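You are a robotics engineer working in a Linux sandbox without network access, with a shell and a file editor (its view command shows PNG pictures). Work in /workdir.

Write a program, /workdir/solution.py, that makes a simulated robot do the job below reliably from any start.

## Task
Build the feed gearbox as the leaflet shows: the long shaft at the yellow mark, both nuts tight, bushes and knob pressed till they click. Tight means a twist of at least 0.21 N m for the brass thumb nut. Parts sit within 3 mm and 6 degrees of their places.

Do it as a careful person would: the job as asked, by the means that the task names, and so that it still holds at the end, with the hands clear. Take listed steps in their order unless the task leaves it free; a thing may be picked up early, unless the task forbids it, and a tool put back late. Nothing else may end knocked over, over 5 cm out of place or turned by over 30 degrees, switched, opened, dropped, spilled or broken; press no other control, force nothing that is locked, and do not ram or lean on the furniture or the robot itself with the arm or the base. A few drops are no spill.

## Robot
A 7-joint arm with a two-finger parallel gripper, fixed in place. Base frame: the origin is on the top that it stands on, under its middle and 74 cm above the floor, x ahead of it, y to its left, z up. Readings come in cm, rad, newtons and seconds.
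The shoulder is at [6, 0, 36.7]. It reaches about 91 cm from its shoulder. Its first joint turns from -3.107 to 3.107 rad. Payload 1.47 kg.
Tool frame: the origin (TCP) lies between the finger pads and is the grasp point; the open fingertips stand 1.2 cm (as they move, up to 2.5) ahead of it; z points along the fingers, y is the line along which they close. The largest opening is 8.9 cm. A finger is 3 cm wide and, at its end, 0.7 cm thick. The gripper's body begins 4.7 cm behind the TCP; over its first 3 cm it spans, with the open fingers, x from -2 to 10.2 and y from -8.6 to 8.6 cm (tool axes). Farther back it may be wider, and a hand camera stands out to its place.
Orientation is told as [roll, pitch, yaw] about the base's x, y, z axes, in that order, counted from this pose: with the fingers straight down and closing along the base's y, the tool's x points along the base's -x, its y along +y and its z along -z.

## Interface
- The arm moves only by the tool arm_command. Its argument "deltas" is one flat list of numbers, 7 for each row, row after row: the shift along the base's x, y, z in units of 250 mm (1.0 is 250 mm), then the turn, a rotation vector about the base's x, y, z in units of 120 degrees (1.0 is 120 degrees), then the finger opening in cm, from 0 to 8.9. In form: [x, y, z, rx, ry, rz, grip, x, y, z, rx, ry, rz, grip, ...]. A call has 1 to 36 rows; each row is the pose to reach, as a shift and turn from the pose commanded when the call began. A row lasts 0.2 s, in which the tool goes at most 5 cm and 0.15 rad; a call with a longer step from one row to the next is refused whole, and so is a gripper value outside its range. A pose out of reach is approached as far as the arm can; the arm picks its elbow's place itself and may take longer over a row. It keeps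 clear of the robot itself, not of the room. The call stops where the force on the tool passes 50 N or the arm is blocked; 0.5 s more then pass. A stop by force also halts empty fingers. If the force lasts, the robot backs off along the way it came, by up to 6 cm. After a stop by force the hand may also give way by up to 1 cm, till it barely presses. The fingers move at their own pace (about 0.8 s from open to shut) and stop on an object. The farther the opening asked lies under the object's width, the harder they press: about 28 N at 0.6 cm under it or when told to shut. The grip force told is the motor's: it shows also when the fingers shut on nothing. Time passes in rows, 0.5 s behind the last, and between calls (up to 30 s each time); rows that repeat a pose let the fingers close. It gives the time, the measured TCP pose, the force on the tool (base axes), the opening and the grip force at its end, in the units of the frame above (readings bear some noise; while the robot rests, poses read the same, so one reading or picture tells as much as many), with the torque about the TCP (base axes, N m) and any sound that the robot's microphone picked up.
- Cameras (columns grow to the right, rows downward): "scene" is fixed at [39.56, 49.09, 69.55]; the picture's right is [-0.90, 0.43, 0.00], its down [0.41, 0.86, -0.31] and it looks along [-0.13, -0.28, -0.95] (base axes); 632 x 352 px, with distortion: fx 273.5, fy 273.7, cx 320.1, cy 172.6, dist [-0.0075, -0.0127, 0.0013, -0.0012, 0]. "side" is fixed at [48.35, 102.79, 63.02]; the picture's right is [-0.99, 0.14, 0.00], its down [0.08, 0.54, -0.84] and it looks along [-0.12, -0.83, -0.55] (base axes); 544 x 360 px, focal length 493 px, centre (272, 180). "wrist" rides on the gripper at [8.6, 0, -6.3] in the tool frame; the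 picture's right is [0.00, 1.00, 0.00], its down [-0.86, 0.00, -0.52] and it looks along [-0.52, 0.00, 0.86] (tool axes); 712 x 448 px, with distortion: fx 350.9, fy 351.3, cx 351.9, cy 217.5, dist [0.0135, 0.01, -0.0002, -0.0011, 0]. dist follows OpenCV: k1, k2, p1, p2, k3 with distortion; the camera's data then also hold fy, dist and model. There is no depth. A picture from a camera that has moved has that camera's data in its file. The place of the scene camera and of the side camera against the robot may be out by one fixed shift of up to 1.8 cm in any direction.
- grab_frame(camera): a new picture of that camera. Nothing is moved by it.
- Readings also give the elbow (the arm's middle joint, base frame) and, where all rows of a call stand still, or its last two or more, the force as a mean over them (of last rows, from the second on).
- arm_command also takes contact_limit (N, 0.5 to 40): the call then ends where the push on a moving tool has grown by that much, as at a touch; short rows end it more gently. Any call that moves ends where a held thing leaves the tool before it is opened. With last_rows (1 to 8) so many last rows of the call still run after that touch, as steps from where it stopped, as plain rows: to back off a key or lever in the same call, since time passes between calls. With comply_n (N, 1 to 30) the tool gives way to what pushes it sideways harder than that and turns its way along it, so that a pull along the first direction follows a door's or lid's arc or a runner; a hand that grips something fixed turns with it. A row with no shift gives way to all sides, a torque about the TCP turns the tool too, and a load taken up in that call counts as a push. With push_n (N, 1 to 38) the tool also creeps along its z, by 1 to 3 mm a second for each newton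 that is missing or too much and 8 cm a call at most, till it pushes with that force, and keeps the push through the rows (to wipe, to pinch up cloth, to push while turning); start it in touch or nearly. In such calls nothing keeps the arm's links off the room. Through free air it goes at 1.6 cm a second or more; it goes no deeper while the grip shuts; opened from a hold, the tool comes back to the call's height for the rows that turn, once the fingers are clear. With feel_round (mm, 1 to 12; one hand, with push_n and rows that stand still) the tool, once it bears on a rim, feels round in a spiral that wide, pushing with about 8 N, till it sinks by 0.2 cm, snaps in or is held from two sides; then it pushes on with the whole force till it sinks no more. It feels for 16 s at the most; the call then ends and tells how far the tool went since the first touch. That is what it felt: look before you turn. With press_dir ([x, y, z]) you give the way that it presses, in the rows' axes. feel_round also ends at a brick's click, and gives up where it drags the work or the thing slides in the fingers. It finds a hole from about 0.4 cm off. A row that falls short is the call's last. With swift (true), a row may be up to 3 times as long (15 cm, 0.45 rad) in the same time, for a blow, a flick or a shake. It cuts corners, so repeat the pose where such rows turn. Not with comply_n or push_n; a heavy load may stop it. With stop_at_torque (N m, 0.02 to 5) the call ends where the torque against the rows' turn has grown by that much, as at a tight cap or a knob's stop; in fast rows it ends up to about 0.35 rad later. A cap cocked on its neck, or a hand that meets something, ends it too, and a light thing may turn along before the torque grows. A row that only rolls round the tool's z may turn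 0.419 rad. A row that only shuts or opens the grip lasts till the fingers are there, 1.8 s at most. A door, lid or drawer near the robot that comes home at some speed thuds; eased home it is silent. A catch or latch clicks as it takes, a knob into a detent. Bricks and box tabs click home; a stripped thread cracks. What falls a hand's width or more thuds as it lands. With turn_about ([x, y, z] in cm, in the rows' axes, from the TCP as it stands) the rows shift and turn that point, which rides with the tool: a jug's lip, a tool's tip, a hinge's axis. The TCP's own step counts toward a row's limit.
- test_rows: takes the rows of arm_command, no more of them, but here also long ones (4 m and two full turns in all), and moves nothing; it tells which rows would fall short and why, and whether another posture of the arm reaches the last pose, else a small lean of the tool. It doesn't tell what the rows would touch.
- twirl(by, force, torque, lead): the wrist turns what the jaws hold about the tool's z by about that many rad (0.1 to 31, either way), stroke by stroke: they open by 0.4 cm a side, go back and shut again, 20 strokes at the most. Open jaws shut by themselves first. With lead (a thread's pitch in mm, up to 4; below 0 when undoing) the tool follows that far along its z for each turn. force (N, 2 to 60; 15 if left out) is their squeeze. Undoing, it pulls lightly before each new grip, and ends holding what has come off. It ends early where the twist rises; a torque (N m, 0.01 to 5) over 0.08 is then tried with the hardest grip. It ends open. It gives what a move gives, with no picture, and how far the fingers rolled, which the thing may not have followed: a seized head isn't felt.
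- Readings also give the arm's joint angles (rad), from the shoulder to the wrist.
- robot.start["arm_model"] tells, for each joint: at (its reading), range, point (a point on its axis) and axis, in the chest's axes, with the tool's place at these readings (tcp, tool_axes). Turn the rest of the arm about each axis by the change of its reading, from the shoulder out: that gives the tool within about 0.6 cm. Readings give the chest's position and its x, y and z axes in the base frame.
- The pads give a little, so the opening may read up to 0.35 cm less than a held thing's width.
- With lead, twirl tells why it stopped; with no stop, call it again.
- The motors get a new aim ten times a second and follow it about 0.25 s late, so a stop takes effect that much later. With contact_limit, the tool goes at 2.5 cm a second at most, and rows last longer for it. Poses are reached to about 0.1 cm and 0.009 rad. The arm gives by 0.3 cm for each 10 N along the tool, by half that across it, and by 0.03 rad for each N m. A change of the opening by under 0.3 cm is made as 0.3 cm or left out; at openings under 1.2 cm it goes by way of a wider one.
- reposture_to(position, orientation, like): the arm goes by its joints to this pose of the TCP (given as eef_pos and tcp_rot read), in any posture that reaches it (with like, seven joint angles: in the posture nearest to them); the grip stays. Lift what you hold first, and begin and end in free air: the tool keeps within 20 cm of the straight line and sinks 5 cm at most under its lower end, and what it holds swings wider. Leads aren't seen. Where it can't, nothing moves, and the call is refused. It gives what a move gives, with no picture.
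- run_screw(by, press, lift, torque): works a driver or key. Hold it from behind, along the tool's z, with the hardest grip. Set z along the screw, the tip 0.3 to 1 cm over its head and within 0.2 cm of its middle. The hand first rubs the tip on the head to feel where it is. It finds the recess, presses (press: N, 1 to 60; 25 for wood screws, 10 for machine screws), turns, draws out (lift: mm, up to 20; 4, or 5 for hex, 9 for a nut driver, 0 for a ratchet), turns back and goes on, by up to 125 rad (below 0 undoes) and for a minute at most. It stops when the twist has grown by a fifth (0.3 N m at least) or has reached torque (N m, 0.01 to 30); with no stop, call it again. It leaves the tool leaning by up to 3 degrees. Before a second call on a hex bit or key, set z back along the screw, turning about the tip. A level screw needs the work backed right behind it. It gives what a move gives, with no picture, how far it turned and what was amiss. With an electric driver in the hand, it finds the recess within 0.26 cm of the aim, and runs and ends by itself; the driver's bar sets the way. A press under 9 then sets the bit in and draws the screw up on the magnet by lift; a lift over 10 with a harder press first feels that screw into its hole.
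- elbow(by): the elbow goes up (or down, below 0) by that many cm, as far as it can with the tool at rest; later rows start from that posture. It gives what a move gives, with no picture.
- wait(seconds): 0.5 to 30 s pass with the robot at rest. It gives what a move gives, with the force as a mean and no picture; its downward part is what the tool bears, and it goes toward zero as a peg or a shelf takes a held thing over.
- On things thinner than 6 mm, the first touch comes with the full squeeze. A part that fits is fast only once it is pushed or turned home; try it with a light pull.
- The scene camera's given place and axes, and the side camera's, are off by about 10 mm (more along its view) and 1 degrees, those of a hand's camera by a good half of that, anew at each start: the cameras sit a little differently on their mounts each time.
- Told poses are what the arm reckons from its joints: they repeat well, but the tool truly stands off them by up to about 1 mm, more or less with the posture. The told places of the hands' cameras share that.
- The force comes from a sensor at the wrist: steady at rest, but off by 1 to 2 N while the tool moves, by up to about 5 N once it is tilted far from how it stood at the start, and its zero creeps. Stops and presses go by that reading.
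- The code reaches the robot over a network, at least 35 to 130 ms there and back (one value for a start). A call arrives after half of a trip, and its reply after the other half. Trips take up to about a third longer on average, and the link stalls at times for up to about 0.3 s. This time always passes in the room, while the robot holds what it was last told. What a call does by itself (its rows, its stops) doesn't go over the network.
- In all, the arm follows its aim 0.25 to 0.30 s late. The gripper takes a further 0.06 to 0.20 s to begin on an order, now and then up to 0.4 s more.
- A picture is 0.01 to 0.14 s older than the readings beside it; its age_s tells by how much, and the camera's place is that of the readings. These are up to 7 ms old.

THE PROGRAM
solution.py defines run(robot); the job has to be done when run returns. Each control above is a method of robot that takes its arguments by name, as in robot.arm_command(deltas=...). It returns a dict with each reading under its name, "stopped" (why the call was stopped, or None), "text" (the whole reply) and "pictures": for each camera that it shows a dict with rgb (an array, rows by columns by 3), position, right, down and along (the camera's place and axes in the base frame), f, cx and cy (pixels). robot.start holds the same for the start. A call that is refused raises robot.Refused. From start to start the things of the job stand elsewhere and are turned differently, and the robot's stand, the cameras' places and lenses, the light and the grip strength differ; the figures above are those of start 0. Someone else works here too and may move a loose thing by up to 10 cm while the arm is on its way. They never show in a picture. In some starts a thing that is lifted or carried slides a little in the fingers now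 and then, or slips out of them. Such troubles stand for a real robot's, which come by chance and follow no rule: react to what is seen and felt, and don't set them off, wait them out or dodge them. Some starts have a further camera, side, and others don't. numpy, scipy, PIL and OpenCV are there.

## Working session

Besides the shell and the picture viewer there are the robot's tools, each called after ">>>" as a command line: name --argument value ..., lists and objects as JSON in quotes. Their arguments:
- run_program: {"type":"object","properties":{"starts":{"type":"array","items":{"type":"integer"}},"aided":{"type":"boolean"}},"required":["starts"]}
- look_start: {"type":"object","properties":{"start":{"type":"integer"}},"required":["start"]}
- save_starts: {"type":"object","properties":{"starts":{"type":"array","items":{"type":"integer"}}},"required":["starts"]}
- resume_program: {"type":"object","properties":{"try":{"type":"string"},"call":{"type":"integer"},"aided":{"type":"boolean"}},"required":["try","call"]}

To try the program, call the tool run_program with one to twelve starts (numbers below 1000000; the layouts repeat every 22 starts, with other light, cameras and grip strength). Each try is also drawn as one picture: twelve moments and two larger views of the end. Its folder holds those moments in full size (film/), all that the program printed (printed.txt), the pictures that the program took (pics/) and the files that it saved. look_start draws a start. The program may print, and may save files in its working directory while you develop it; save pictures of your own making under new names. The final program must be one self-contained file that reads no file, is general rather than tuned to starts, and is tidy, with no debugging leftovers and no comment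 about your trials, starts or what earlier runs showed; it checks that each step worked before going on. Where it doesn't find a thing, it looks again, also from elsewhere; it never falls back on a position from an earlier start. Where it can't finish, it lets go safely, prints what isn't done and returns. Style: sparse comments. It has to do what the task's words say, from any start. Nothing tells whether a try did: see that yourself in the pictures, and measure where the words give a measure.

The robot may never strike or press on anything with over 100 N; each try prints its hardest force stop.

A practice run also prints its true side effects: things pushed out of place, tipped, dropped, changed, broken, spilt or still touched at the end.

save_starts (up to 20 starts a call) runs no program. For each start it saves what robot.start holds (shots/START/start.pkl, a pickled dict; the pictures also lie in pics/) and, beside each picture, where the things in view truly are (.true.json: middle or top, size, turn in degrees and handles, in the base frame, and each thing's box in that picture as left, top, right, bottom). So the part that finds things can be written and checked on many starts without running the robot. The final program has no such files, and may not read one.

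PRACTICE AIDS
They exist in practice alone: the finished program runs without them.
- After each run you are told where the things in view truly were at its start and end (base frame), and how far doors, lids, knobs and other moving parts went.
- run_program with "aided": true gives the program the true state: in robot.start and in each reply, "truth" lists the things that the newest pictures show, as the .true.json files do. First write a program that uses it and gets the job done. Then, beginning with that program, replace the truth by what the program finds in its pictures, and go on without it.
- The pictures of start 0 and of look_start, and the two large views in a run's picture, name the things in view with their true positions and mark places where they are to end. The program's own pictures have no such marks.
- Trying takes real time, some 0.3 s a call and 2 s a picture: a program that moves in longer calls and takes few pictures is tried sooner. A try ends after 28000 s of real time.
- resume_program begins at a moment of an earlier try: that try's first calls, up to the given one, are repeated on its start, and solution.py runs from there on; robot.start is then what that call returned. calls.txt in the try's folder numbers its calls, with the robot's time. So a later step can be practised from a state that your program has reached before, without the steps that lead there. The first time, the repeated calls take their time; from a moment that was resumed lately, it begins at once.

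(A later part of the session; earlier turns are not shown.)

```bash
cd /workdir && cat src/a_base.py src/b_view.py
```

```text
"""Builds the feed gearbox. Lengths are in cm, angles in rad, forces in N."""
import heapq
import math
from collections import Counter, namedtuple
from contextlib import suppress
from copy import copy
from dataclasses import dataclass
from functools import cached_property, lru_cache, partial
from itertools import combinations, islice, product

import cv2
import numpy as np
from scipy import fft, ndimage
from scipy.optimize import least_squares, minimize
from scipy.spatial.distance import cdist
from scipy.spatial.transform import Rotation


class Trouble(Exception):
    """A step went wrong in a way that a fresh look and another try may mend."""


PI = math.pi
DEG = PI / 180
UP = np.array([0.0, 0.0, 1.0])
TOOL_DOWN = np.diag([-1.0, 1.0, -1.0])
CAMERA_IN_TOOL = np.array([8.6, 0.0, -6.3])
SHOULDER = np.array([6.0, 0.0, 36.7])

# The housing's own axes: x along the bores towards the yellow mark, z up from the bench.
PLATE_Z, PLATE_X, PLATE_Y = 2.6, 10.0, 3.2
BORE_RADIUS = 0.965
A, B, C = 4.0, 0.0, -4.0
STUDS = (8.5, -8.5)


def rot(vector):
    return Rotation.from_rotvec(vector).as_matrix()


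def rotvec(matrix):
    return Rotation.from_matrix(matrix).as_rotvec()


def yawed(angle):
    c, s = math.cos(angle), math.sin(angle)
    return np.array([[c, -s, 0], [s, c, 0], [0, 0, 1.0]])


def tool_axes(heading, tilt=0.0):
    """The camera lies behind the heading; a positive tilt points the fingers to its side."""
    c, s = math.cos(tilt), math.sin(tilt)
    return yawed(heading) @ np.array([[c, 0, s], [0, 1, 0], [-s, 0, c]]) @ TOOL_DOWN


def turned_to(R, axis):
    """The axes R, turned the shortest way till their z lies along an axis."""
    return Rotation.align_vectors([axis], [R[:, 2]])[0].as_matrix() @ R


def wrap(angle, period=2 * PI):
    return (angle + period / 2) % period - period / 2


def azimuth(p):
    return math.atan2(p[1] - SHOULDER[1], p[0] - SHOULDER[0])


def norm(v):
    return np.linalg.norm(v, axis=-1)


def circle(count):
    a = np.arange(count) * 2 * PI / count
    return np.c_[np.cos(a), np.sin(a), 0 * a]


class Pose(namedtuple('Pose', 'p R')):
    def __call__(self, *local):
        return np.asarray(local[0] if len(local) == 1 else local, float) @ self.R.T + self.p

    def __matmul__(self, other):
        return Pose(self(other.p), self.R @ other.R)

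    def local(self, points):
        return (np.asarray(points, float) - self.p) @ self.R

    def inverse(self):
        return Pose(-self.p @ self.R, self.R.T)

    def moved(self, shift):
        return Pose(self.p + shift, self.R)

    def at_height(self, z):
        return Pose(np.r_[self.p[:2], z], self.R)

    @property
    def lean(self):
        return math.acos(min(1, abs(self.R[2, 2])))

    @property
    def yaw(self):
        return math.atan2(-self.R[0, 1], self.R[1, 1])


def upright(x, y, z=0.0, yaw=0.0):
    return Pose(np.array([x, y, z], float), yawed(yaw))


# Colours as (red - green, green - blue) over the brightest channel.
MAT, GREY, BRASS, WOOD, COPPER, RUST, RED, BLUE = range(8)
CHROMA = {MAT: [(-0.18, 0.18), (-0.11, 0.14)], GREY: [(0.055, 0.09), (-0.02, 0.0)],
          BRASS: [(0.145, 0.37), (0.02, 0.45), (0.03, 0.3)], WOOD: [(0.19, 0.26)],
          COPPER: [(0.3, 0.3), (0.3, 0.44)], RUST: [(0.47, 0.155), (0.32, 0.09)],
          RED: [(0.72, 0.05), (0.56, 0.03)], BLUE: [(-0.35, -0.38), (-0.08, -0.17)]}


def fingertip(opening):
    """How far the fingertips stand ahead of the TCP."""
    return math.sqrt(5.5 ** 2 - (opening / 2 - 0.9035) ** 2) - 2.954


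class View:
    """A picture of the hand camera; `mount` corrects the camera's told place and axes."""

    def __init__(self, picture, tool, opening, mount):
        self.rgb = picture['rgb'].astype(np.float32)
        u, _, vt = np.linalg.svd(np.array([picture[k] for k in ('right', 'down', 'along')], float).T)
        self.told = Pose(np.array(picture['position'], float), u @ vt)
        self.focal = np.array([picture['f'], picture.get('fy', picture['f'])])
        self.centre = np.array([picture['cx'], picture['cy']])
        self.dist = np.array(picture.get('dist', [0.0] * 5), float)
        self.tool, self.opening = tool, opening
        self.correct(mount)

    def correct(self, mount):
        self.camera = self.told @ Pose(mount[:3], rot(mount[3:6]))

    def project(self, points):
        q = self.camera.local(points)
        depth = np.maximum(q[..., 2], 1e-3)
        x, y = np.clip(q[..., 0] / depth, -1.6, 1.6), np.clip(q[..., 1] / depth, -1.6, 1.6)
        k1, k2, p1, p2, k3 = self.dist
        r = x * x + y * y
        gain = 1 + r * (k1 + r * (k2 + r * k3))
        return np.stack([x * gain + 2 * p1 * x * y + p2 * (r + 2 * x * x),
                         y * gain + p1 * (r + 2 * y * y) + 2 * p2 * x * y], -1) * self.focal + self.centre

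    def rays(self, pixels):
        matrix = np.array([[self.focal[0], 0, self.centre[0]], [0, self.focal[1], self.centre[1]], [0, 0, 1]])
        xy = cv2.undistortPoints(np.array(pixels, float).reshape(-1, 1, 2), matrix, self.dist)[:, 0]
        return np.c_[xy, np.ones(len(xy))] @ self.camera.R.T

    def on_level(self, pixels, z):
        rays = self.rays(pixels)
        return self.camera.p + rays * ((z - self.camera.p[2]) / np.minimum(rays[:, 2], -1e-3))[:, None]

    def sample(self, image, pixels):
        flat = pixels.reshape(-1, 2).astype(np.float32)
        flat = np.pad(flat, ((0, -len(flat) % 256), (0, 0))).reshape(-1, 256, 2)
        values = cv2.remap(image, flat, None, cv2.INTER_LINEAR)
        return values.reshape(-1, *image.shape[2:])[:pixels[..., 0].size].reshape(pixels.shape[:-1] + image.shape[2:])

    def inside(self, pixels, margin=3):
        height, width = self.rgb.shape[:2]
        return ((pixels > margin) & (pixels < [width - 1 - margin, height - 1 - margin])).all(-1)

    def sees(self, points):
        """Which points are in the picture and not behind a finger."""
        eye, target = self.tool.local(self.camera.p), self.tool.local(points)
        free = self.inside(self.project(points))
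        for x in (1.7, 0, -1.7):
            share = (x - eye[0]) / np.minimum(target[..., 0] - eye[0], -1e-3)
            side = abs(eye[1] + share * (target[..., 1] - eye[1])) - self.opening / 2
            depth = fingertip(self.opening) - eye[2] - share * (target[..., 2] - eye[2])
            thickness = np.interp(depth, [0, 1, 4, 6], [1.1, 1.6, 2.4, 6])
            free &= ~((share < 1) & (depth > -0.2) & (side > -0.15) & (side < thickness))
        return free

    def chroma(self, blur):
        rgb = cv2.GaussianBlur(self.rgb, (0, 0), blur)
        top = rgb.max(2) + 10
        return (rgb[..., 0] - rgb[..., 1]) / top, (rgb[..., 1] - rgb[..., 2]) / top, top

    @cached_property
    def colours(self):
        """Each pixel's share in each colour class."""
        a, b, top = self.chroma(0.6)
        far = np.dstack([np.min([np.hypot(a - u, b - v) for u, v in CHROMA[c]], 0) for c in sorted(CHROMA)])
        shares = np.exp((far.min(2, keepdims=True) - far) / 0.03)
        shares /= shares.sum(2, keepdims=True)
        glare = (top > 250) & (b > 0.12)
        shares[glare] = [0.5 * (c in (BRASS, COPPER)) for c in sorted(CHROMA)]
        light = np.clip((top / cv2.dilate(top, np.ones((9, 9))) - 0.45) / 0.25, 0, 1)[..., None]
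        metal = shares[..., [BRASS, WOOD, COPPER]]
        shares[..., [BRASS, WOOD, COPPER]] = metal * light
        shares[..., GREY] += (metal * (1 - light)).sum(2)
        height, width = top.shape
        pixels = np.mgrid[2:width:4, 2:height:4].T
        free = self.sees((self.camera.p + 50 * self.rays(pixels)).reshape(*pixels.shape[:2], 3))
        return (shares * cv2.resize(np.float32(free), (width, height))[..., None]).astype(np.float32)

    def share_of(self, colour):
        similar = 0.5 * self.colours[..., BRASS + COPPER - colour] if colour in (BRASS, COPPER) else 0
        return self.colours[..., colour] + similar

    @cached_property
    def slopes(self):
        level = cv2.GaussianBlur(np.sqrt(self.rgb + 10), (0, 0), 0.8)
        return [cv2.Sobel(level, cv2.CV_32F, *order, scale=1 / 8) for order in ((1, 0), (0, 1))]

    def silhouette(self, shapes, margin):
        mask = np.zeros(self.rgb.shape[:2], np.float32)
        for shape in shapes:
            cv2.fillConvexPoly(mask, cv2.convexHull(np.int32(self.project(corners(shape, margin)))), 1)
        return mask

    def without(self, shapes):
        view, rest = copy(self), 1 - self.silhouette(shapes, 0.1)[..., None]
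        view.colours, view.slopes = self.colours * rest, [slope * rest for slope in self.slopes]
        return view

    def changes(self, before):
        """Which pixels show something new, compared with an earlier view from the same place, and which can tell."""
        height, width = self.rgb.shape[:2]
        pixels = before.project(self.on_level(np.mgrid[:width, :height].T, 1.0)).reshape(height, width, 2)
        now, then = np.dstack(self.chroma(1)[:2]), before.sample(np.dstack(before.chroma(1)[:2]), pixels)
        excess = norm(now - np.clip(now, cv2.erode(then, None), cv2.dilate(then, None)))
        seen = before.sample(before.colours.sum(2), pixels) * self.colours.sum(2) > 0.99
        return np.clip(excess / 0.04 - 0.5, 0, 1), np.float32(seen)

    def normals(self, points, tangents, outward):
        pixels = self.project(points)
        along = self.project(points + 0.01 * tangents) - pixels
        across = np.c_[along[:, 1], -along[:, 0]] / np.maximum(norm(along), 1e-9)[:, None]
        side = ((self.project(points + 0.01 * outward) - pixels) * across).sum(1)
        return pixels, across * np.where(side < 0, -1, 1)[:, None]


def peak(profiles, steps):
    """Where each row peaks, between its samples."""
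    k = profiles[:, 1:-1].argmax(1) + 1
    a, b, c = (profiles[np.arange(len(k)), k + i] for i in (-1, 0, 1))
    shift = np.clip(0.5 * (a - c) / np.minimum(a - 2 * b + c, -1e-6), -1, 1)
    return steps[k] + (steps[1] - steps[0]) * shift, b


def blobs(mask, least):
    count, labels, stats, _ = cv2.connectedComponentsWithStats(mask.astype(np.uint8))
    return [np.argwhere(labels == i)[:, ::-1].astype(float) for i in range(1, count) if stats[i, 4] >= least]


def oblong(points):
    """The middle, the direction of the long side and both sides of the smallest enclosing rectangle."""
    middle, (a, b), angle = cv2.minAreaRect(points[:, :2].astype(np.float32))
    return np.array(middle, float), angle * DEG + (PI / 2 if b > a else 0), max(a, b), min(a, b)


def find_housing(view):
    r, g, b = cv2.GaussianBlur(view.rgb, (0, 0), 0.8).transpose(2, 0, 1)
    red = (r > 1.14 * g + 4) & (r > b + 10) & (g - b < 0.6 * (r - g))
    yellow = (g > 1.25 * b + 10) & (r > g) & (g > 0.65 * r)
    for blob in blobs(ndimage.binary_opening(red), 600):
        middle, yaw, length, width = oblong(view.on_level(blob, PLATE_Z))
        if abs(length / (2 * PLATE_X) - 1) > 0.12 or abs(width / (2 * PLATE_Y) - 1) > 0.15:
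            continue
        patch = np.stack(np.meshgrid(np.linspace(5.2, 7.2, 21), np.linspace(-2.8, 2.8, 57), PLATE_Z), -1)
        poses = [upright(*middle, 0, yaw + turn) for turn in (0, PI)]
        marks = [view.sample(yellow.astype(np.float32), view.project(pose(patch))).sum() for pose in poses]
        if max(marks) > 15 + 2 * min(marks):
            return poses[int(np.argmax(marks))]
    return None


def plate_edges():
    points, outward = [], []
    for x in (A, B, C):
        points.append(circle(24) * BORE_RADIUS + [x, 0, PLATE_Z])
        outward.append(-circle(24))
    for side in (-1, 1):
        points += [[(x, side * PLATE_Y, PLATE_Z) for x in np.linspace(-8.8, 8.8, 30)],
                   [(side * PLATE_X, y, PLATE_Z) for y in np.linspace(-2.1, 2.1, 12)]]
        outward += [[(0, side, 0)] * 30, [(side, 0, 0)] * 12]
    return np.vstack(points), np.vstack(outward)


def measure_plate(view, housing, reach):
    """Finds the red-to-blue edges near where they should be."""
    points, outward = plate_edges()
    outward = outward @ housing.R.T
    pixels, across = view.normals(housing(points), np.cross(UP, outward), outward)
    steps = np.arange(-reach - 1.5, reach + 1.51, 0.25)
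    profiles = view.sample(view.rgb[..., 0] - view.rgb[..., 2], pixels[:, None] + across[:, None] * steps[:, None])
    shift, strength = peak(-ndimage.gaussian_filter1d(profiles, 3, axis=1, order=1), steps)
    good = (profiles[:, 0] > 15) & (profiles.min(1) < -8) & (abs(shift) < reach) & view.inside(pixels, 6)
    return points[good], (pixels + across * shift[:, None])[good], across[good]


def calibrate(views, guesses):
    """Fits the camera's mount and the housing's pose to the plate's edges in several views."""
    x = np.r_[np.zeros(6), np.mean([g.p[:2] for g in guesses], 0), guesses[0].yaw]
    for reach in (6, 4, 2.5, 2):
        edges = [measure_plate(view, guess, reach) for view, guess in zip(views, guesses)]

        def misfit(x):
            housing, out = upright(x[6], x[7], 0, x[8]), [x[:3] / 3, x[3:6] / 0.05]
            for view, (points, pixels, across) in zip(views, edges):
                view.correct(x)
                out.append(((view.project(housing(points)) - pixels) * across).sum(1))
            return np.concatenate(out)

        x = least_squares(misfit, x, x_scale='jac').x if reach == 6 else x
        x = least_squares(misfit, x, loss='soft_l1', f_scale=0.3, x_scale='jac').x
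        guesses = [upright(x[6], x[7], 0, x[8])] * len(views)
    return x[:6], guesses[0], float(np.median(abs(misfit(x))))
```

```bash
cd /workdir && cat src/c_parts.py
```

```text
@dataclass(eq=False)
class Kind:
    """A part as rings (radius, from, to) stacked on its axis, or as a bar (half length, half width, height)."""
    name: str
    colour: int
    rings: tuple = ()
    bore: float = 0.0
    teeth: int = 0
    bar: tuple = ()
    holes: tuple = ()
    pegs: tuple = ()

    @property
    def height(self):
        return self.bar[2] if self.bar else max(ring[2] for ring in self.rings)

    @property
    def widest(self):
        return max(self.rings)

    @property
    def middle(self):
        return UP * self.height / 2

    @property
    def radius(self):
        """Of the sphere round the part."""
        return math.hypot(self.bar[0] if self.bar else self.widest[0], self.height / 2)

    @property
    def reversible(self):
        return bool(self.bar or self.teeth) or len(self.rings) == 1

    def solids(self, pose):
        if self.bar:
            return [solid(pose, *self.bar[:2], 0, 0, self.height)] + [
                solid(pose @ upright(x, 0), 0, 0, radius, 0, top) for x in self.pegs for radius, top in PEG]
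        return [solid(pose, 0, 0, radius, low, high) for radius, low, high in self.rings]

    @cached_property
    def hull(self):
        return np.vstack([corners(shape, 0) for shape in self.solids(ORIGIN)])

    @cached_property
    def body(self):
        """Points well inside the part."""
        points = np.random.default_rng(0).uniform(self.hull.min(0), self.hull.max(0), (1500, 3))
        return points[self.depth(points) > 0.12]

    def depth(self, points):
        inside = -np.min([distance(points, shape) for shape in self.solids(ORIGIN)], 0)
        return np.minimum(inside, norm(points[..., :2]) - self.bore) if self.bore else inside

    def bottom(self, pose):
        return pose(self.hull)[:, 2].min()

    def laid(self, pose, axis):
        """The pose turned about the part's middle till its axis is this one."""
        R = turned_to(pose.R, axis)
        return Pose(pose(self.middle) - R @ self.middle, R)

    @cached_property
    def outline(self):
        """Edge points and their tangents."""
        loops = []
        if self.bar:
            x, y, z = self.bar
            corner = 1.2 if self.colour == BLUE else 0.1
            a = np.linspace(0, PI / 2, 5)
            loops.append(np.vstack([(np.c_[np.cos(a), np.sin(a), 0 * a] * corner) @ yawed(i * PI / 2).T
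                                    + [u * (x - corner), v * (y - corner), z]
                                    for i, (u, v) in enumerate([(1, 1), (-1, 1), (-1, -1), (1, -1)])]))
            loops += [circle(16) * radius + [at, 0, z] for at, radius in self.holes]
        elif self.teeth:
            tip, _, top = self.widest
            flank = np.array([(tip - 0.55, 0.14, top), (tip - 0.3, 0.16, top), (tip, 0.06, top)])
            tooth = np.vstack([flank * [1, -1, 1], flank[::-1]])
            loops.append(np.vstack([tooth @ yawed(2 * PI * i / self.teeth).T for i in range(self.teeth)]))
            loops.append(circle(24) * 1.1 + [0, 0, self.height])
            loops += [circle(6) @ yawed(PI / 6).T * self.bore / math.cos(PI / 6) + [0, 0, self.height - 0.1]]
        else:
            loops += [circle(40) * radius + [0, 0, z] for radius, low, high in self.rings for z in (low, high)]
            loops += [circle(24) * self.bore + [0, 0, z] for z in (0, self.height) if self.bore]
        points, tangents = [], []
        for loop in loops:
            for a, b in zip(loop, np.roll(loop, -1, 0)):
                count = max(1, round(norm(b - a) / (0.35 if self.bar else 0.18)))
                points += [a + (b - a) * (i + 0.5) / count for i in range(count)]
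                tangents += [(b - a) / norm(b - a)] * count
        return np.array(points), np.array(tangents)

    def edges(self, pose, view):
        """The edge points that the view shows, and their tangents, in the part's axes."""
        (points, tangents), eye = self.outline, pose.local(view.camera.p)
        if self.bar or self.teeth:
            points = points if eye[2] > 0 else points * [1, 1, -1] + 2 * self.middle
        else:
            for radius, low, high in self.rings:
                spread = math.acos(min(1, radius / max(norm(eye[:2]), 1e-6)))
                for a in math.atan2(eye[1], eye[0]) + np.array([-spread, spread]) if spread > 0.8 else []:
                    side = [(radius * math.cos(a), radius * math.sin(a), z) for z in np.arange(low + 0.1, high, 0.18)]
                    points, tangents = np.vstack([points, side]), np.vstack([tangents, [UP] * len(side)])
            rays = (eye - points) / norm(eye - points)[:, None]
            path = points[:, None] + rays[:, None] * np.arange(0.1, 4, 0.1)[:, None]
            far, z = norm(path[..., :2]), path[..., 2]
            hidden = np.any([(far < radius - 0.02) & (z > low + 0.01) & (z < high - 0.01)
                             for radius, low, high in self.rings], axis=(0, 2))
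            points, tangents = points[~hidden], tangents[~hidden]
        seen = view.sees(pose(points))
        return points[seen], tangents[seen]


BUSH = Kind('bush', COPPER, ((0.76, 0, 1.67), (1.19, 1.67, 2.27)), 0.51)
WASHER = Kind('washer', COPPER, ((1.2, 0.04, 0.4),), 0.52)
SPACER = Kind('spacer', BRASS, ((1.0, 0.03, 1.58),), 0.68)
NUT = Kind('thumb nut', BRASS, ((0.8, 0, 0.48), (1.38, 0.48, 1.48)), 0.44)
KNOB = Kind('knob', RED, ((1.04, 0, 1.45), (1.48, 1.45, 2.58)))
SMALL_GEAR = Kind('small gear', GREY, ((1.72, 0.2, 1.4), (1.1, 0, 1.6)), 0.58, 12)
LARGE_GEAR = Kind('large gear', GREY, ((2.7, 0.2, 1.4), (1.1, 0, 1.6)), 0.58, 20)
SHORT_SHAFT = Kind('short shaft', GREY, ((0.48, 0.08, 2.28), (0.59, 2.28, 5.32), (0.39, 5.32, 6.55), (0.24, 6.55, 6.9)))
LONG_SHAFT = Kind('long shaft', GREY, ((0.48, 0.08, 2.28), (0.59, 2.28, 5.32), (0.39, 5.32, 8.65), (0.24, 8.65, 9.0)))
BRIDGE = Kind('bridge', BLUE, bar=(9.97, 1.48, 0.97), holes=((A, 0.48), (B, 0.48), (C, 0.48), (8.5, 0.44), (-8.5, 0.44)))
RACK = Kind('shaft rack', WOOD, bar=(7.14, 1.8, 2.2))
STRIP = Kind('washer strip', WOOD, bar=(8.3, 2.8, 0.9), pegs=(-5.5, 0, 5.5))
PEG = ((0.85, 1.9), (0.38, 2.5))
SHAFTS = (SHORT_SHAFT, LONG_SHAFT)
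SHAFT_LEANS = np.array([0, 10, 20, 30, 42, 55, 68, 79, 90, 101, 113]) * DEG
SOCKETS = {RACK: ((0, 0.6, LONG_SHAFT), (-4.8, 0.6, SHORT_SHAFT), (4.8, 0.6, SHORT_SHAFT)),
           STRIP: tuple((x, 1.9, WASHER) for x in STRIP.pegs)}


def edge_score(kind, poses, views):
    """How well the pictures' edges bear the part out at each of some nearby poses, from 0 to 1."""
    middle = poses[len(poses) // 2]
    places, turns = np.array([pose.p for pose in poses]), np.array([pose.R.T for pose in poses])
    total, count = np.zeros(len(poses)), 0
    for view in views:
        points, tangents = kind.edges(middle, view)
        if len(points):
            pixels = view.project(points @ turns + places[:, None])
            along = view.project((points + 0.02 * tangents) @ turns + places[:, None]) - pixels
            along /= np.maximum(norm(along), 1e-9)[..., None]
            du, dv = (view.sample(slope, pixels) for slope in view.slopes)
            across = norm(du * along[..., 1:] - dv * along[..., :1]) - norm(du * along[..., :1] + dv * along[..., 1:])
            total += (np.maximum(across, 0) / (abs(across) + 0.35)).sum(1)
            count += len(points)
    return total / max(count, len(kind.outline[0]) / 4)


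def fit(kind, pose, views, moves):
    """Searches the moves (shift, turn about the part's middle, first step as a share) for the best edges."""
    moves = [(np.asarray(shift, float), np.asarray(turn, float), share) for shift, turn, share in moves]
    shifts, turns = (np.array([move[i] for move in moves]) for i in (0, 1))
    steps, middle = np.array([move[2] for move in moves]), kind.middle
    axes = [np.linspace(-1, 1, 2 * round(1 / step) + 1) for step in steps]
    for _ in range(5):
        grid = np.stack(np.meshgrid(*axes, indexing='ij'), -1).reshape(-1, len(moves))
        poses = [Pose(pose(middle) + shift - R @ middle, R)
                 for shift, R in zip(grid @ shifts, rot(grid @ turns) @ pose.R)]
        scores = edge_score(kind, poses, views)
        pose, steps = poses[int(scores.argmax())], steps / 2
        axes = [np.array([-step, 0, step]) for step in steps]
    return pose, float(scores.max())


def slide(direction, reach, step=0.08):
    return np.asarray(direction) * reach, np.zeros(3), step / reach


def spin(axis, reach, step):
    return np.zeros(3), np.asarray(axis) * reach, step / reach


def fit_standing(kind, pose, views, reach):
    moves = [slide([1, 0, 0], reach), slide([0, 1, 0], reach)]
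    if kind.bar:
        moves.append(spin(UP, 2 * DEG, 0.7 * DEG))
    elif kind.teeth:
        moves.append(spin(UP, PI / kind.teeth, PI / kind.teeth / 4))
    return fit(kind, pose, views, moves)


def is_at(kind, pose, view):
    pose, score = fit_standing(kind, pose, [view], 0.16)
    note('is_at', kind.name, score, colour_share(kind, pose, [view]))
    return score > 0.28 and colour_share(kind, pose, [view]) > 0.25


def fit_held(kind, hold, view):
    """Between the pads a part can slide downwards and, where it is held askew, swivel."""
    pivot, down = UP * (fingertip(view.opening) - 0.5), -view.tool.R[2] * [1, 0, 1]
    swivels = np.arange(-24, 25, 3) * DEG if hold.lean > 20 * DEG else [0]

    def moved(slip, swivel):
        R = rot([0, swivel, 0])
        return Pose(pivot + slip * down - R @ pivot, R) @ hold

    def score(move):
        pose = view.tool @ moved(*move)
        return edge_score(kind, [pose.moved(view.tool.R[:, 1] * y) for y in (-0.04, 0, 0.04)], [view]).max()

    best = max(product(np.arange(0, 2.3 if kind in SHAFTS else 1.3, 0.08), swivels), key=score)
    gain = score(best) - max(score((0, 0)), score((0.08, 0)))
    note('hold', best[0], best[1] / DEG, gain, score(best))
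    return moved(*best) if gain > 0.11 else hold


def face_flat(gear, pose, view):
    """The gear's pose turned by whole teeth, so that a flat of its bore faces along x."""
    x, y = np.mgrid[-1:1.01:0.025, -1:1.01:0.025]
    face = view.sample(np.sqrt(view.rgb.mean(2) + 10), view.project(pose(np.dstack([x, y, 0 * x + gear.height]))))
    along_x, along_y = np.gradient(ndimage.gaussian_filter(face, 2))
    slope = (along_x + 1j * along_y)[abs(np.hypot(x, y) - 0.6) < 0.28]
    flat = np.angle((abs(slope) ** 2 * np.exp(6j * np.angle(slope))).sum()) / 6
    turns = np.arange(gear.teeth // 2) * 2 * PI / gear.teeth
    return pose @ upright(0, 0, 0, turns[abs(wrap(turns - flat, PI / 3)).argmin()])


def attitudes(kind):
    """Turns that sample the ways in which a part can come to lie."""
    step = 0.5 / kind.radius
    if kind.bar:
        leans = [(0, 0), (0, 0.08), (0, -0.08), (0.35, 0), (-0.35, 0), (PI / 2, 0)]
        return [yawed(yaw) @ rot([*lean, 0]) for yaw in np.arange(0, PI, step) for lean in leans]
    top = PI / 2 if kind.reversible else PI
    leans = np.linspace(0, top, 1 + round(top / step)) if kind.radius < 3.4 else SHAFT_LEANS
    return [yawed(yaw) @ rot([0, lean, 0]) for lean in leans
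            for yaw in np.linspace(0, 2 * PI, max(1, round(2 * PI * math.sin(lean) / step)), endpoint=False)]


class Matcher:
    """Slides a part's colour and edges over a view, to score many places of its middle at once."""

    def __init__(self, kind, view, spot, places):
        self.kind, self.view, self.middle = kind, view, view.project(spot)
        self.scale = 7 * norm(view.camera.p - spot) / view.focal[0]
        self.half = int(9 * kind.radius) + 4
        self.places = (view.project(places) - self.middle) * self.scale
        spare = int(abs(self.places).max()) + 2
        self.places += spare
        slope = view.slopes[0] + 1j * view.slopes[1]
        edges = (slope ** 2).sum(2) / (norm(abs(slope)) + 0.35) ** 2
        own = view.share_of(kind.colour) + 0.3 * (1 - view.colours.sum(2))
        image = cv2.GaussianBlur(np.float32(np.dstack([own, edges.real, edges.imag])), (0, 0), 0.6 / self.scale)
        side = np.arange(fft.next_fast_len(2 * (spare + self.half) + 1, real=True)) - spare - self.half
        window = view.sample(image, self.middle + np.dstack(np.meshgrid(side, side)) / self.scale)
        self.shape, self.spectrum = window.shape[:2], fft.rfft2(window.transpose(2, 0, 1))

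    def pixels(self, points):
        pixels = (self.view.project(points) - self.middle) * self.scale + self.half + 0.5
        return np.clip(np.int32(pixels), 0, 2 * self.half)

    def scores(self, pose):
        mask = np.zeros((2 * self.half + 1,) * 2, np.float32)
        for shape in self.kind.solids(pose):
            cv2.fillConvexPoly(mask, cv2.convexHull(self.pixels(corners(shape, -0.05))), 1)
        halo, edges = cv2.dilate(mask, None, iterations=2) - mask, np.zeros(mask.shape, complex)
        points, tangents = self.kind.edges(pose, self.view)
        along = (self.view.project(pose(points + 0.02 * tangents)) - self.view.project(pose(points))) @ [1, 1j]
        weight = -2 / (len(points) + 10)
        np.add.at(edges, tuple(self.pixels(pose(points)).T[::-1]), weight * np.exp(2j * np.angle(along)))
        template = np.float32([mask / mask.sum() - halo / halo.sum(), edges.real, edges.imag])
        match = fft.irfft2((self.spectrum * fft.rfft2(template, self.shape).conj()).sum(0), self.shape)
        return self.view.sample(match, self.places)


def matches(kind, spot, places, turns, views):
    """For each turn, the likeness in each view and the pose at the best place for the part's middle."""
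    matchers, found = [Matcher(kind, view, spot, places) for view in views], []
    for R in turns:
        pose = Pose(spot - R @ kind.middle, R)
        sunken = kind.bottom(pose) + places[:, 2] - spot[2] < -0.15
        scores = np.array([matcher.scores(pose) for matcher in matchers]) - 9 * sunken
        best = scores.sum(0).argmax()
        found.append((scores[:, best], pose.moved(places[best] - spot)))
    return sorted(found, key=lambda entry: -entry[0].sum())


def lattice(reach, step):
    return np.mgrid[-reach:reach + 0.01:step, -reach:reach + 0.01:step, -reach:reach + 0.01:step].reshape(3, -1).T


def colour_share(kind, pose, views):
    """How much of the part's body shows its colour."""
    pixels = [view.project(pose(kind.body)) for view in views]
    own = sum(view.sample(view.share_of(kind.colour), at).sum() for view, at in zip(views, pixels))
    return own / (sum(view.sample(view.colours, at).sum() for view, at in zip(views, pixels)) + 1)


def recognise(kind, spot, places, views, others):
    """The score and the pose, in any attitude and with its middle near one of the places, that fit the views best."""
    def clash(pose):
        return max((other.encloses(pose(kind.body)).mean() for other in others), default=0)

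    found, tried = [(0, None)], []
    for _, pose in matches(kind, spot, places, attitudes(kind), views):
        fresh = all(pose.R[:, 2] @ other.R[:, 2] < 0.9 or norm(pose.p - other.p) > 1.5 for other in tried)
        if len(tried) < 6 and fresh and clash(pose) < 0.25 and colour_share(kind, pose, views) > 0.25:
            tried.append(pose)
            middle, swings = pose(kind.middle), lattice(0.6 / kind.radius, 0.3 / kind.radius)
            turns = pose.R @ rot(swings[abs(swings[:, 0 if kind.bar else 2]) < 0.01])
            likeness, pose = matches(kind, middle, middle + lattice(1.2, 0.12), turns, views)[0]
            pose = refine(kind, pose, views)
            support = np.median([(edge_score(kind, [pose], [view])[0] + 0.5 * alike)
                                 * min(1, view.sees(pose(kind.body)).mean() / 0.75) for view, alike in zip(views, likeness)])
            doubt = 2 * clash(pose) + 2 * max(0, -0.1 - kind.bottom(pose)) + 0.3 * (kind.teeth and pose.lean > 0.9)
            found.append((support - doubt, pose))
    return max(found, key=lambda entry: entry[0])


def refine(kind, pose, views):
    turn = 0.2 / kind.radius
    moves = [slide(axis, 0.12, 0.12) for axis in np.eye(3)] + [spin(axis, turn, turn) for axis in pose.R.T[:2]]
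    if kind.teeth:
        pose = fit(kind, pose, views, [spin(pose.R[:, 2], PI / kind.teeth, PI / kind.teeth / 4)])[0]
    if kind.teeth or kind.bar:
        moves.append(spin(pose.R[:, 2], turn / 2, turn / 2))
    return fit(kind, pose, views, moves)[0]


class Plan:
    """The bench from above, as the views' colours at some heights."""
    STEP = 0.125

    def __init__(self, views, pose, half_x, half_y):
        self.views, self.levels = views, {}
        x, y = np.meshgrid(np.arange(-half_x, half_x, self.STEP), np.arange(-half_y, half_y, self.STEP))
        self.points = pose(np.dstack([x, y, 0 * x]))

    def level(self, z):
        if z not in self.levels:
            points = self.points + z * UP
            total = np.zeros(points.shape[:2] + (len(CHROMA),), np.float32)
            for view in self.views:
                weight = (view.camera.p[2] / norm(view.camera.p - points)) ** 8
                total += view.sample(view.colours, view.project(points)) * np.float32(weight[..., None])
            self.levels[z] = total / (total.sum(2, keepdims=True) + 1e-9)
        return self.levels[z]

    def ring(self, image, inner, outer):
        n = int(outer / self.STEP) + 1
        far = np.hypot(*np.mgrid[-n:n + 1, -n:n + 1]) * self.STEP
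        kernel = ((far >= inner) & (far <= outer)).astype(np.float32)
        return cv2.filter2D(image, -1, kernel / kernel.sum())

    def round_parts(self, kind):
        radius, _, top = kind.widest
        level = self.level(2.3 if top > 2 else 1.5)
        own = level[..., kind.colour]
        solid = radius - (0.6 if kind.teeth else 0.08)
        score = self.ring(own, kind.bore + 0.08, solid) - self.ring(own, radius + 0.15, radius + 0.5)
        if kind.teeth:
            score -= abs(self.ring(own, radius - 0.4, radius) - 0.55) * 0.7
        elif kind.bore:
            score -= 0.6 * self.ring(own, 0, kind.bore - 0.15)
        score *= np.minimum(self.ring(level[..., MAT], radius + 0.3, radius + 1.2) / 0.25, 1)
        peaks = (score > 0.25) & (score == ndimage.maximum_filter(score, 17))
        return [(float(value), upright(*point[:2])) for value, point in zip(score[peaks], self.points[peaks])]

    def bars(self, kind):
        x, y, top = kind.bar
        level = self.level(2.3 if top > 2 else 1.0)
        own = level[..., WOOD] + level[..., COPPER] if kind.colour == WOOD else level[..., BLUE]
        own, mat = (cv2.resize(image, None, fx=0.5, fy=0.5, interpolation=cv2.INTER_AREA)
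                    for image in (own, level[..., MAT]))
        n = int((x + 1.5) / self.STEP / 2)
        v, u = np.mgrid[-n:n + 1, -n:n + 1] * self.STEP * 2
        best = (0.0, None)
        across = self.points[0, 1] - self.points[0, 0]
        for angle in np.arange(0, PI, 3 * DEG):
            c, s = math.cos(angle), math.sin(angle)
            out = np.maximum(abs(u * c + v * s) - x, abs(v * c - u * s) - y)
            inner, outer = (np.float32(mask) / mask.sum() for mask in (out < 0, (out > 0.2) & (out < 1)))
            score = cv2.filter2D(own, -1, inner - outer) * np.minimum(cv2.filter2D(mat, -1, outer) / 0.3, 1)
            _, value, _, (i, j) = cv2.minMaxLoc(score)
            if value > best[0]:
                place = self.points[2 * j:2 * j + 2, 2 * i:2 * i + 2].mean((0, 1))
                best = value, upright(*place[:2], 0, angle + math.atan2(across[1], across[0]))
        return [best] if best[0] > 0.45 else []

    def find(self, kind):
        return sorted(self.bars(kind) if kind.bar else self.round_parts(kind), key=lambda found: -found[0])
```

```bash
cd /workdir && cat src/d_bench.py src/e_arm.py
```

```text
@dataclass(eq=False)
class Part:
    kind: Kind
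    pose: Pose
    fitted: bool = False
    home: 'Part' = None
    stray: bool = False
    hemmed_in: int = 0

    @property
    def standing(self):
        return self.pose.R[2, 2] > 0.9999

    def solids(self):
        return self.kind.solids(self.pose)

    def encloses(self, points):
        return self.kind.depth(self.pose.local(points)) > 0


def solid(pose, half_x, half_y, radius, low, high):
    """A box with rounded uprights; with no half sides, a cylinder."""
    return Pose(pose(0, 0, (low + high) / 2), pose.R), np.array([half_x, half_y, (high - low) / 2]), radius


def outside(local, half, radius):
    out = abs(local) - half
    side = norm(np.maximum(out[..., :2], 0)) + np.minimum(out[..., :2].max(-1), 0) - radius
    return np.hypot(np.maximum(side, 0), np.maximum(out[..., 2], 0)) + np.minimum(np.maximum(side, out[..., 2]), 0)


def distance(points, shape):
    return outside(shape[0].local(points), *shape[1:])


def corners(shape, margin):
    pose, half, radius = shape
    ring = circle(16) @ yawed(PI / 16).T
    ring = ring * (radius + margin) + np.sign(ring) * half
    return pose(np.vstack([ring - UP * half, ring + UP * (half + margin)]))


ORIGIN = upright(0, 0)
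POLE = solid(upright(-10, 18), 0, 0, 3.5, 10, 150)
STAND = [solid(upright(0, 4.5), 14.2, 18, 0, 6, 10.5), solid(ORIGIN, 0, 0, 11.8, 0, 6),
         solid(upright(*SHOULDER[:2]), 0, 0, 7, 10, 44), POLE]


def housing_solids(pose):
    return [solid(pose, 11.7, 3.6, 0.5, 0, 0.9), solid(pose, 9.4, 2.7, 0.9, 0, PLATE_Z)] + [
        solid(pose @ upright(x, 0), 0, 0, radius, 0, top) for x in STUDS for radius, top in ((1.0, 7.05), (0.4, 8.7))]


def nearest(views, point):
    return sorted((view for view in views if view.sees(point)), key=lambda view: norm(view.camera.p - point))[:3]


def leaning_board(views, rim, facing):
    """The foot, the length and the lean of a printed board, such as the leaflet, among a footprint's rim points."""
    best = []
    for yaw in np.arange(0, 2 * PI, DEG):
        depth = (rim - facing) @ yawed(yaw)[:, 1]
        for level in np.arange(max(depth.min(), 0), min(depth.min() + 3, depth.max()), 0.5):
            near = abs(depth - level) < 0.6
            if near.sum() > len(best):
                best, foot = rim[near], upright(*rim[near].mean(0)[:2], 0, yaw)
    if len(best) < 20:
        return None
    ends = np.percentile(foot.local(best)[:, 0], [0, 100])
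    x, up = np.meshgrid(np.arange(ends[0] + 1, ends[1] - 1, 0.25), np.arange(1, 16, 0.25))
    shades = [cv2.GaussianBlur(view.rgb[..., 0], (0, 0), 2.5) for view in views]

    def unlikeness(lean, shift=0.0, turn=0.0):
        face = (foot @ upright(0, shift, 0, turn))(np.dstack([x, up * math.sin(lean), up * math.cos(lean)]))
        looks = [(view.sample(shade, view.project(face)), view.sees(face)) for view, shade in zip(views, shades)]
        return -np.mean([np.corrcoef(a[s & t], b[s & t])[0, 1] for (a, s), (b, t) in combinations(looks, 2)
                         if (s & t).mean() > 0.12] or 0)

    first = np.array([min(np.arange(4, 50, 3) * DEG, key=unlikeness), 0, 0])
    simplex = first + np.diag([0.05, -0.5, 0.02, 0])[:, :3]
    best = minimize(lambda x: unlikeness(*x), first, method='Nelder-Mead',
                    options=dict(initial_simplex=simplex, maxfev=60))
    lean, shift, turn = best.x
    return (foot @ upright(0, shift, 0, turn), ends, lean) if best.fun < -0.6 and lean > 0.1 else None


class Bench:
    """What stands where: the housing, the parts, and the heights of all other things."""
    HALF = (50, 36)

    def __init__(self, housing):
        self.housing, self.parts, self.fixtures, self.last_seen = housing, [], [], []
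        x, y = np.mgrid[-self.HALF[0]:self.HALF[0] + 1, -self.HALF[1]:self.HALF[1] + 1]
        self.cells = housing(np.dstack([x, y, 0 * x]))
        self.mat = np.zeros(x.shape, bool)
        self.set_heights(np.zeros(x.shape))

    def set_heights(self, heights):
        self.heights = heights
        taken = np.arange(45) < heights[..., None]
        self.room = ndimage.distance_transform_edt(~taken) - 0.8 if taken.any() else np.full(taken.shape, 99.0)

    def solids(self, but=None):
        return STAND + housing_solids(self.housing) + [
            shape for part in self.parts + self.fixtures if part is not but for shape in part.solids()]

    def carve(self, views):
        """Space is free where some view sees the mat, or a known thing, through it."""
        voxels = self.cells[:, :, None] + UP * (np.arange(32)[:, None] + 0.5)
        free, seen = np.zeros(voxels.shape[:3], bool), np.zeros(self.mat.shape, bool)
        for view in views:
            clear = np.uint8(view.colours[..., MAT] > 0.5) * 255
            self.mat |= view.sample(clear, view.project(self.cells)) > 200
            clear[view.silhouette(self.solids()[len(STAND):], 0.5) > 0] = 255
            free |= view.sample(clear, view.project(voxels)) > 200
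            seen |= view.sample(view.colours, view.project(self.cells)).sum(2) > 0.99
        top, square = np.zeros(self.mat.shape, np.uint8), np.ones((3, 3))
        self.mat = ndimage.binary_opening(self.mat, square)
        cv2.fillConvexPoly(top, cv2.convexHull(np.int32(np.argwhere(self.mat)[:, ::-1])), 1)
        self.top = ndimage.distance_transform_edt(top)
        taken = seen & ~free[..., 0] & (self.top > 1) & (distance(self.cells + 8 * UP, STAND[0]) > 1.5)
        heights = np.cumprod(~free, 2).sum(2) * ndimage.binary_opening(taken, square)
        labels, count = ndimage.label(heights > 0)
        for own in (labels == i for i in range(1, count + 1)):
            rim = self.cells[own & ~ndimage.binary_erosion(own) & ndimage.binary_dilation(self.mat, iterations=2)]
            board = leaning_board(views, rim, self.housing.p) if len(rim) > 30 else None
            if board:
                foot, ends, lean = board
                x, y, _ = foot.local(self.cells).transpose(2, 0, 1)
                under = own & (x > ends[0] - 4) & (x < ends[1] + 4)
                heights = np.where(under, np.minimum(heights, np.maximum(y / math.tan(lean), 1)), heights)
        self.set_heights(heights)

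    def lookup(self, grid, points, order=1):
        index = self.housing.local(points) + [*self.HALF, -0.5]
        return ndimage.map_coordinates(grid, np.moveaxis(index, -1, 0)[:grid.ndim], order=order, mode='nearest')

    def gauge(self, but=None, enough=2.0):
        """A function that tells how far some points stay from everything but one part."""
        middles, axes, halves, radii = map(np.array, zip(*[(*pose, *size) for pose, *size in self.solids(but)]))

        def clearance(points):
            i, j = np.nonzero(cdist(points, middles) < norm(halves) + radii + enough)
            gaps = outside(np.einsum('nk,nkl->nl', points[i] - middles[j], axes[j]), halves[j], radii[j])
            return min(gaps.min(initial=enough), self.lookup(self.room, points).min())

        return clearance

    def ground(self, points):
        """The height of what something dropped at these points would land on."""
        heights = np.zeros(points.shape[:-1])
        for shape in self.solids():
            top, under = corners(shape, 0)[:, 2].max(), distance(points * [1, 1, 0] + shape[0].p * UP, shape) < 0
            heights[under] = np.maximum(heights[under], top * (top < 9))
        return heights

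    def new_things(self, pairs, kinds):
        """Where things of these kinds' colours have come to lie, from pairs of a later and an earlier view."""
        grid = self.housing(np.mgrid[-50:50:0.25, -34:30:0.25, 0:1].reshape(3, 400, -1).T)
        grid[..., 2] = self.ground(grid) + 0.6
        votes, voters = np.zeros((2, *grid.shape[:2]))
        for view, before in pairs:
            new, seen = view.changes(before)
            new *= cv2.dilate(np.max([view.share_of(kind.colour) for kind in kinds], 0), None, iterations=2)
            seen *= 1 - view.silhouette([shape for part in self.parts for shape in part.solids()], 0.1)
            pixels = view.project(grid)
            votes += view.sample(new * seen, pixels)
            voters += view.sample(seen, pixels)
        share = votes / (voters + 0.5) * (self.lookup(self.room, grid) > -0.5)
        labels, count = ndimage.label(ndimage.binary_closing(ndimage.binary_opening(share > 0.4), iterations=2))
        patches = sorted((labels == i + 1 for i in range(count)), key=lambda own: -share[own].sum())
        return [grid[own].mean(0) for own in patches if own.sum() > 10]

    def open_spots(self, part):
        """Places on the mat with room for a part and the hand, the best first."""
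        room = np.min([distance(self.cells, shape) for shape in self.solids(part)], 0)
        room = np.minimum(np.minimum(room, self.top), self.lookup(self.room, self.cells) - 3)
        far = norm(self.cells[..., :2] - SHOULDER[:2])
        cost = -np.minimum(room, 6) + 0.08 * norm(self.cells - self.housing.p) + 0.3 * np.maximum(abs(far - 45) - 12, 0)
        for _ in range(8):
            spot = self.cells.reshape(-1, 3)[cost.argmin()]
            cost[norm(self.cells - spot) < 6] = math.inf
            yield spot

    def forget(self, part):
        self.parts = [other for other in self.parts if other is not part]
        self.last_seen.append(part.pose(part.kind.middle))

    def add(self, part):
        middle = part.pose(part.kind.middle)
        if all(norm(other.pose(other.kind.middle) - middle) > 0.6 for other in self.parts if other.kind is part.kind):
            self.parts.append(part)
            note('stray', part.kind.name, part.pose.p, math.acos(np.clip(part.pose.R[2, 2], -1, 1)) / DEG, part.kind.bottom(part.pose))

    def locate(self, part, view, reach):
        """Corrects a part's pose from a close view. A shaft is found by its rack."""
        seen = part.home if part.home and part.kind in SHAFTS else part
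        pose, score = fit_standing(seen.kind, seen.pose, [view], reach)
        note('locate', seen.kind.name, pose.p - seen.pose.p, rotvec(pose.R @ seen.pose.R.T)[2] / DEG, score)
        if score < (0.22 if part.stray else 0.33 if seen.kind.teeth else 0.42):
            raise Trouble(f'the {part.kind.name} is not where it was')
        shift = pose @ seen.pose.inverse()
        for other in [seen] + [other for other in self.parts if other.home is seen and not other.fitted]:
            other.pose = shift @ other.pose

    def still_there(self, part, views):
        near = nearest(views, part.pose.p)
        score = fit_standing(part.kind, part.pose, near, 0.24)[1] if near else 1
        note('there', part.kind.name, score)
        return score > 0.25

    def settle(self, kind, pose):
        """A part at a measured pose, set straight where it clearly rests on something flat or in a socket."""
        if kind.reversible and pose.R[2, 2] < 0:
            pose = pose @ Pose(2 * kind.middle, rot([PI, 0, 0]))
        for fixture in self.fixtures:
            for x, z, own in SOCKETS[fixture.kind]:
                socket = fixture.pose @ upright(x, 0, z)
                if (kind is own or {kind, own} == set(SHAFTS)) and norm(socket.p - pose.p) < 0.4 and pose.R[2, 2] > 0.98:
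                    return Part(kind, socket, home=fixture)
        straight = (kind.laid(pose, axis) for axis in (UP, -UP, pose.R[:, 2] * [1, 1, 1e-9]))
        pose = next((other for other in straight if norm(other(kind.hull) - pose(kind.hull)).max() < 0.3), pose)
        gap = kind.bottom(pose) - self.ground(pose(kind.middle)[None])[0]
        return Part(kind, pose.moved(-gap * UP * (abs(gap) < 0.25)), stray=True)

    def identify(self, spot, kinds, views):
        """The score and the part, of one of these kinds, that best explain the views of a spot."""
        near = [part for part in self.parts if norm(part.pose.p - spot) < 18]
        views = [view.without(shape for part in near if not part.fitted for shape in part.solids()) for view in views]
        floor = spot * [1, 1, 0] + np.mgrid[-3.6:3.7:0.2, -3.6:3.7:0.2, 0:1].reshape(3, -1).T
        highest, found = max(self.ground(floor).max(), spot[2]), [(0, None, None)]
        for kind in kinds:
            places = np.vstack([floor + z * UP for z in np.arange(0.2, highest + min(kind.radius, 4.6) + 0.3, 0.2)])
            found.append((*recognise(kind, spot, places, views, near), kind))
        note('identify', self.housing.local(spot), [(k.name, round(float(s), 2)) for s, _, k in found[1:]])
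        score, pose, kind = max(found, key=lambda entry: entry[0])
        return score, pose and self.settle(kind, pose)

    def take_stock(self, views, kinds):
        """Finds the parts that stand on the mat. Returns them, the surest first."""
        plan, found = Plan(views, self.housing @ upright(3, 0), 45, 30), []
        for kind in kinds:
            for colour, pose in plan.find(kind)[:6]:
                pose, edges = fit_standing(kind, pose, nearest(views, pose.p), 0.32)
                found.append((colour * edges / (0.6 if kind.teeth else 1), Part(kind, pose)))
        parts = []
        for score, part in sorted(found, key=lambda entry: -entry[0]):
            taken = self.solids() + [shape for other in parts for shape in other.solids()]
            if score > 0.32 and all(distance(part.pose(0, 0, 0.5), shape) > 0.5 for shape in taken):
                parts.append(part)
        return parts


def skin(low, high, step):
    """Points on the faces of a box."""
    axes = [np.linspace(a, b, max(2, math.ceil((b - a) / step) + 1)) for a, b in zip(low, high)]
    grid = np.stack(np.meshgrid(*axes), -1).reshape(-1, 3)
    return grid[((grid == low) | (grid == high)).any(1)]


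@lru_cache(None)
def hand_points(opening):
    """The outside of the fingers, the gripper, the camera and the wrist, in the tool's axes."""
    finger = skin((-1, 0, 0), (1, 1, 1), 0.34)[:, :2]
    finger = np.unique(finger[(abs(finger[:, 0]) == 1) | (finger[:, 1] % 1 == 0)], axis=0)
    parts = [skin((-3.9, -5.7, -15.5), (3.9, 5.7, -8), 1.5), skin((-2, -5.7, -8), (2, 5.7, -4.7), 0.9),
             skin((-6, -2, -13), (-3.5, 2, -8), 1.3), skin((3, -2.2, -10.5), (11.5, 2.2, -6), 1.1)]
    parts += [circle(16) * 4.4 - z * UP for z in range(16, 27, 2)]
    for depth in (0, 0.3, 0.6, 1, 1.5, 2, 2.6, 3.2, 3.8, 4.4, 5, 5.7, 6.5, 7.5, 8.5, 10):
        thickness = np.interp(depth, [0, 1, 3.5, 5, 6.5], [0.7, 1.3, 2.0, 3.3, 4.4])
        layer = np.c_[1.5 * finger[:, 0], opening / 2 + thickness * finger[:, 1], np.full(len(finger), -depth)]
        parts += [layer * [1, side, 1] + fingertip(opening) * UP for side in (-1, 1)]
    return np.vstack(parts)


class Kinematics:
    def __init__(self, start):
        model, chest = start['arm_model'], np.array(start['chest position'], float)
        self.at, self.limits = np.array(model['at']), np.array(model['range'])
        self.points, self.axes = np.array(model['point']) + chest, np.array(model['axis'], float)
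        self.axes /= norm(self.axes)[:, None]
        self.tool = Pose(np.array(model['tcp']) + chest, np.array(model['tool_axes'], float).T)

    def forward(self, q):
        link, points, axes = ORIGIN, [], []
        for point, axis, turn in zip(self.points, self.axes, rot(self.axes * (q - self.at)[:, None])):
            points.append(link(point))
            axes.append(link.R @ axis)
            link = link @ Pose(point - turn @ point, turn)
        return link @ self.tool, np.array(points), np.array(axes)

    def solve(self, pose):
        """The joint angles with the elbow upright, or None near a limit or with the arm stretched or leaning back."""
        wrist = pose(0, 0, -24.7)
        if norm(wrist - SHOULDER) > 73:
            return None
        q = np.array([azimuth(wrist), 0.4, 0, 2.0, 0, 0.8, wrap(azimuth(wrist) - pose.yaw - PI)])
        stiff = np.array([0, 0, 9e-4, 0, 1e-6, 0, 0])
        for _ in range(40):
            tool, points, axes = self.forward(q)
            error = np.r_[(pose.p - tool.p) / 20, rotvec(pose.R @ tool.R.T)]
            jacobian = np.r_[np.cross(axes, tool.p - points).T / 20, axes.T]
            step = np.linalg.solve(jacobian.T @ jacobian + np.diag(stiff + 1e-4), jacobian.T @ error - stiff * q)
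            q = q + step * min(1, 0.4 / (abs(step).max() + 1e-9))
            if abs(step).max() < 2e-3:
                break
        q[6] = wrap(q[6])
        spare = np.minimum(q - self.limits[:, 0], self.limits[:, 1] - q)
        easy = (spare > [0.1, 0.1, 2.5, 0.08, 1, 0.1, 0.3]).all() and q[1] > -0.7 and q[3] > 0.75
        return q if easy and norm(error) < 0.005 else None


class Arm:
    def __init__(self, robot):
        self.robot, self.state = robot, robot.start
        self.kinematics = Kinematics(robot.start)
        self.aim, self.opening, self.mount, self.clicked = self.tool, 8.9, np.zeros(6), False

    @property
    def tool(self):
        turn = Rotation.from_euler('xyz', self.state['tcp_rot']).as_matrix()
        return Pose(np.array(self.state['eef_pos'], float), turn @ TOOL_DOWN)

    @property
    def width(self):
        return max(self.state['gripper_width'], 0)

    def call(self, control, aim=None, **arguments):
        """Runs a control. Tells whether it ran to its end."""
        self.state = getattr(self.robot, control)(**arguments)
        self.clicked |= any(line.startswith('heard') and ('snap' in line or 'click' in line)
                            for line in self.state['text'].splitlines())
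        through = not self.state['stopped'] and 'out of reach' not in self.state['text']
        self.aim = aim if aim and through else self.tool
        return through

    def rows(self, poses, **options):
        deltas = [np.r_[(pose.p - self.aim.p) / 25, rotvec(pose.R @ self.aim.R.T) / (120 * DEG), self.opening]
                  for pose in poses]
        aim = None if 'push_n' in options else poses[-1]
        return self.call('arm_command', aim, deltas=np.ravel(deltas).tolist(), **options)

    def move(self, pose, step=2.5, **options):
        start, turn = self.aim, rotvec(pose.R @ self.aim.R.T)
        count = max(1, math.ceil(norm(pose.p - start.p) / step), math.ceil(norm(turn) / 0.1))
        poses = [Pose(start.p + (pose.p - start.p) * share, rot(turn * share) @ start.R)
                 for share in np.linspace(0, 1, count + 1)[1:]] + [pose]
        return all(self.rows(poses[i:i + 36], **options) for i in range(0, len(poses), 36))

    def stay(self, count=2, **options):
        return self.rows([self.aim] * count, **options)

    def grip(self, opening):
        self.opening = float(np.clip(opening, 0, 8.9))
        self.stay(3)

    def jump(self, pose, q):
        angles = Rotation.from_matrix(pose.R @ TOOL_DOWN).as_euler('xyz')
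        if not self.call('reposture_to', pose, position=pose.p.tolist(), orientation=angles.tolist(), like=q.tolist()):
            raise Trouble('the arm was stopped on its way')

    def look(self):
        for _ in range(4):
            before = self.tool
            self.stay()
            if norm(self.tool(CAMERA_IN_TOOL) - before(CAMERA_IN_TOOL)) < 0.15:
                break
        return View(self.robot.grab_frame(camera='wrist')['pictures']['wrist'], self.tool, self.width, self.mount)
```

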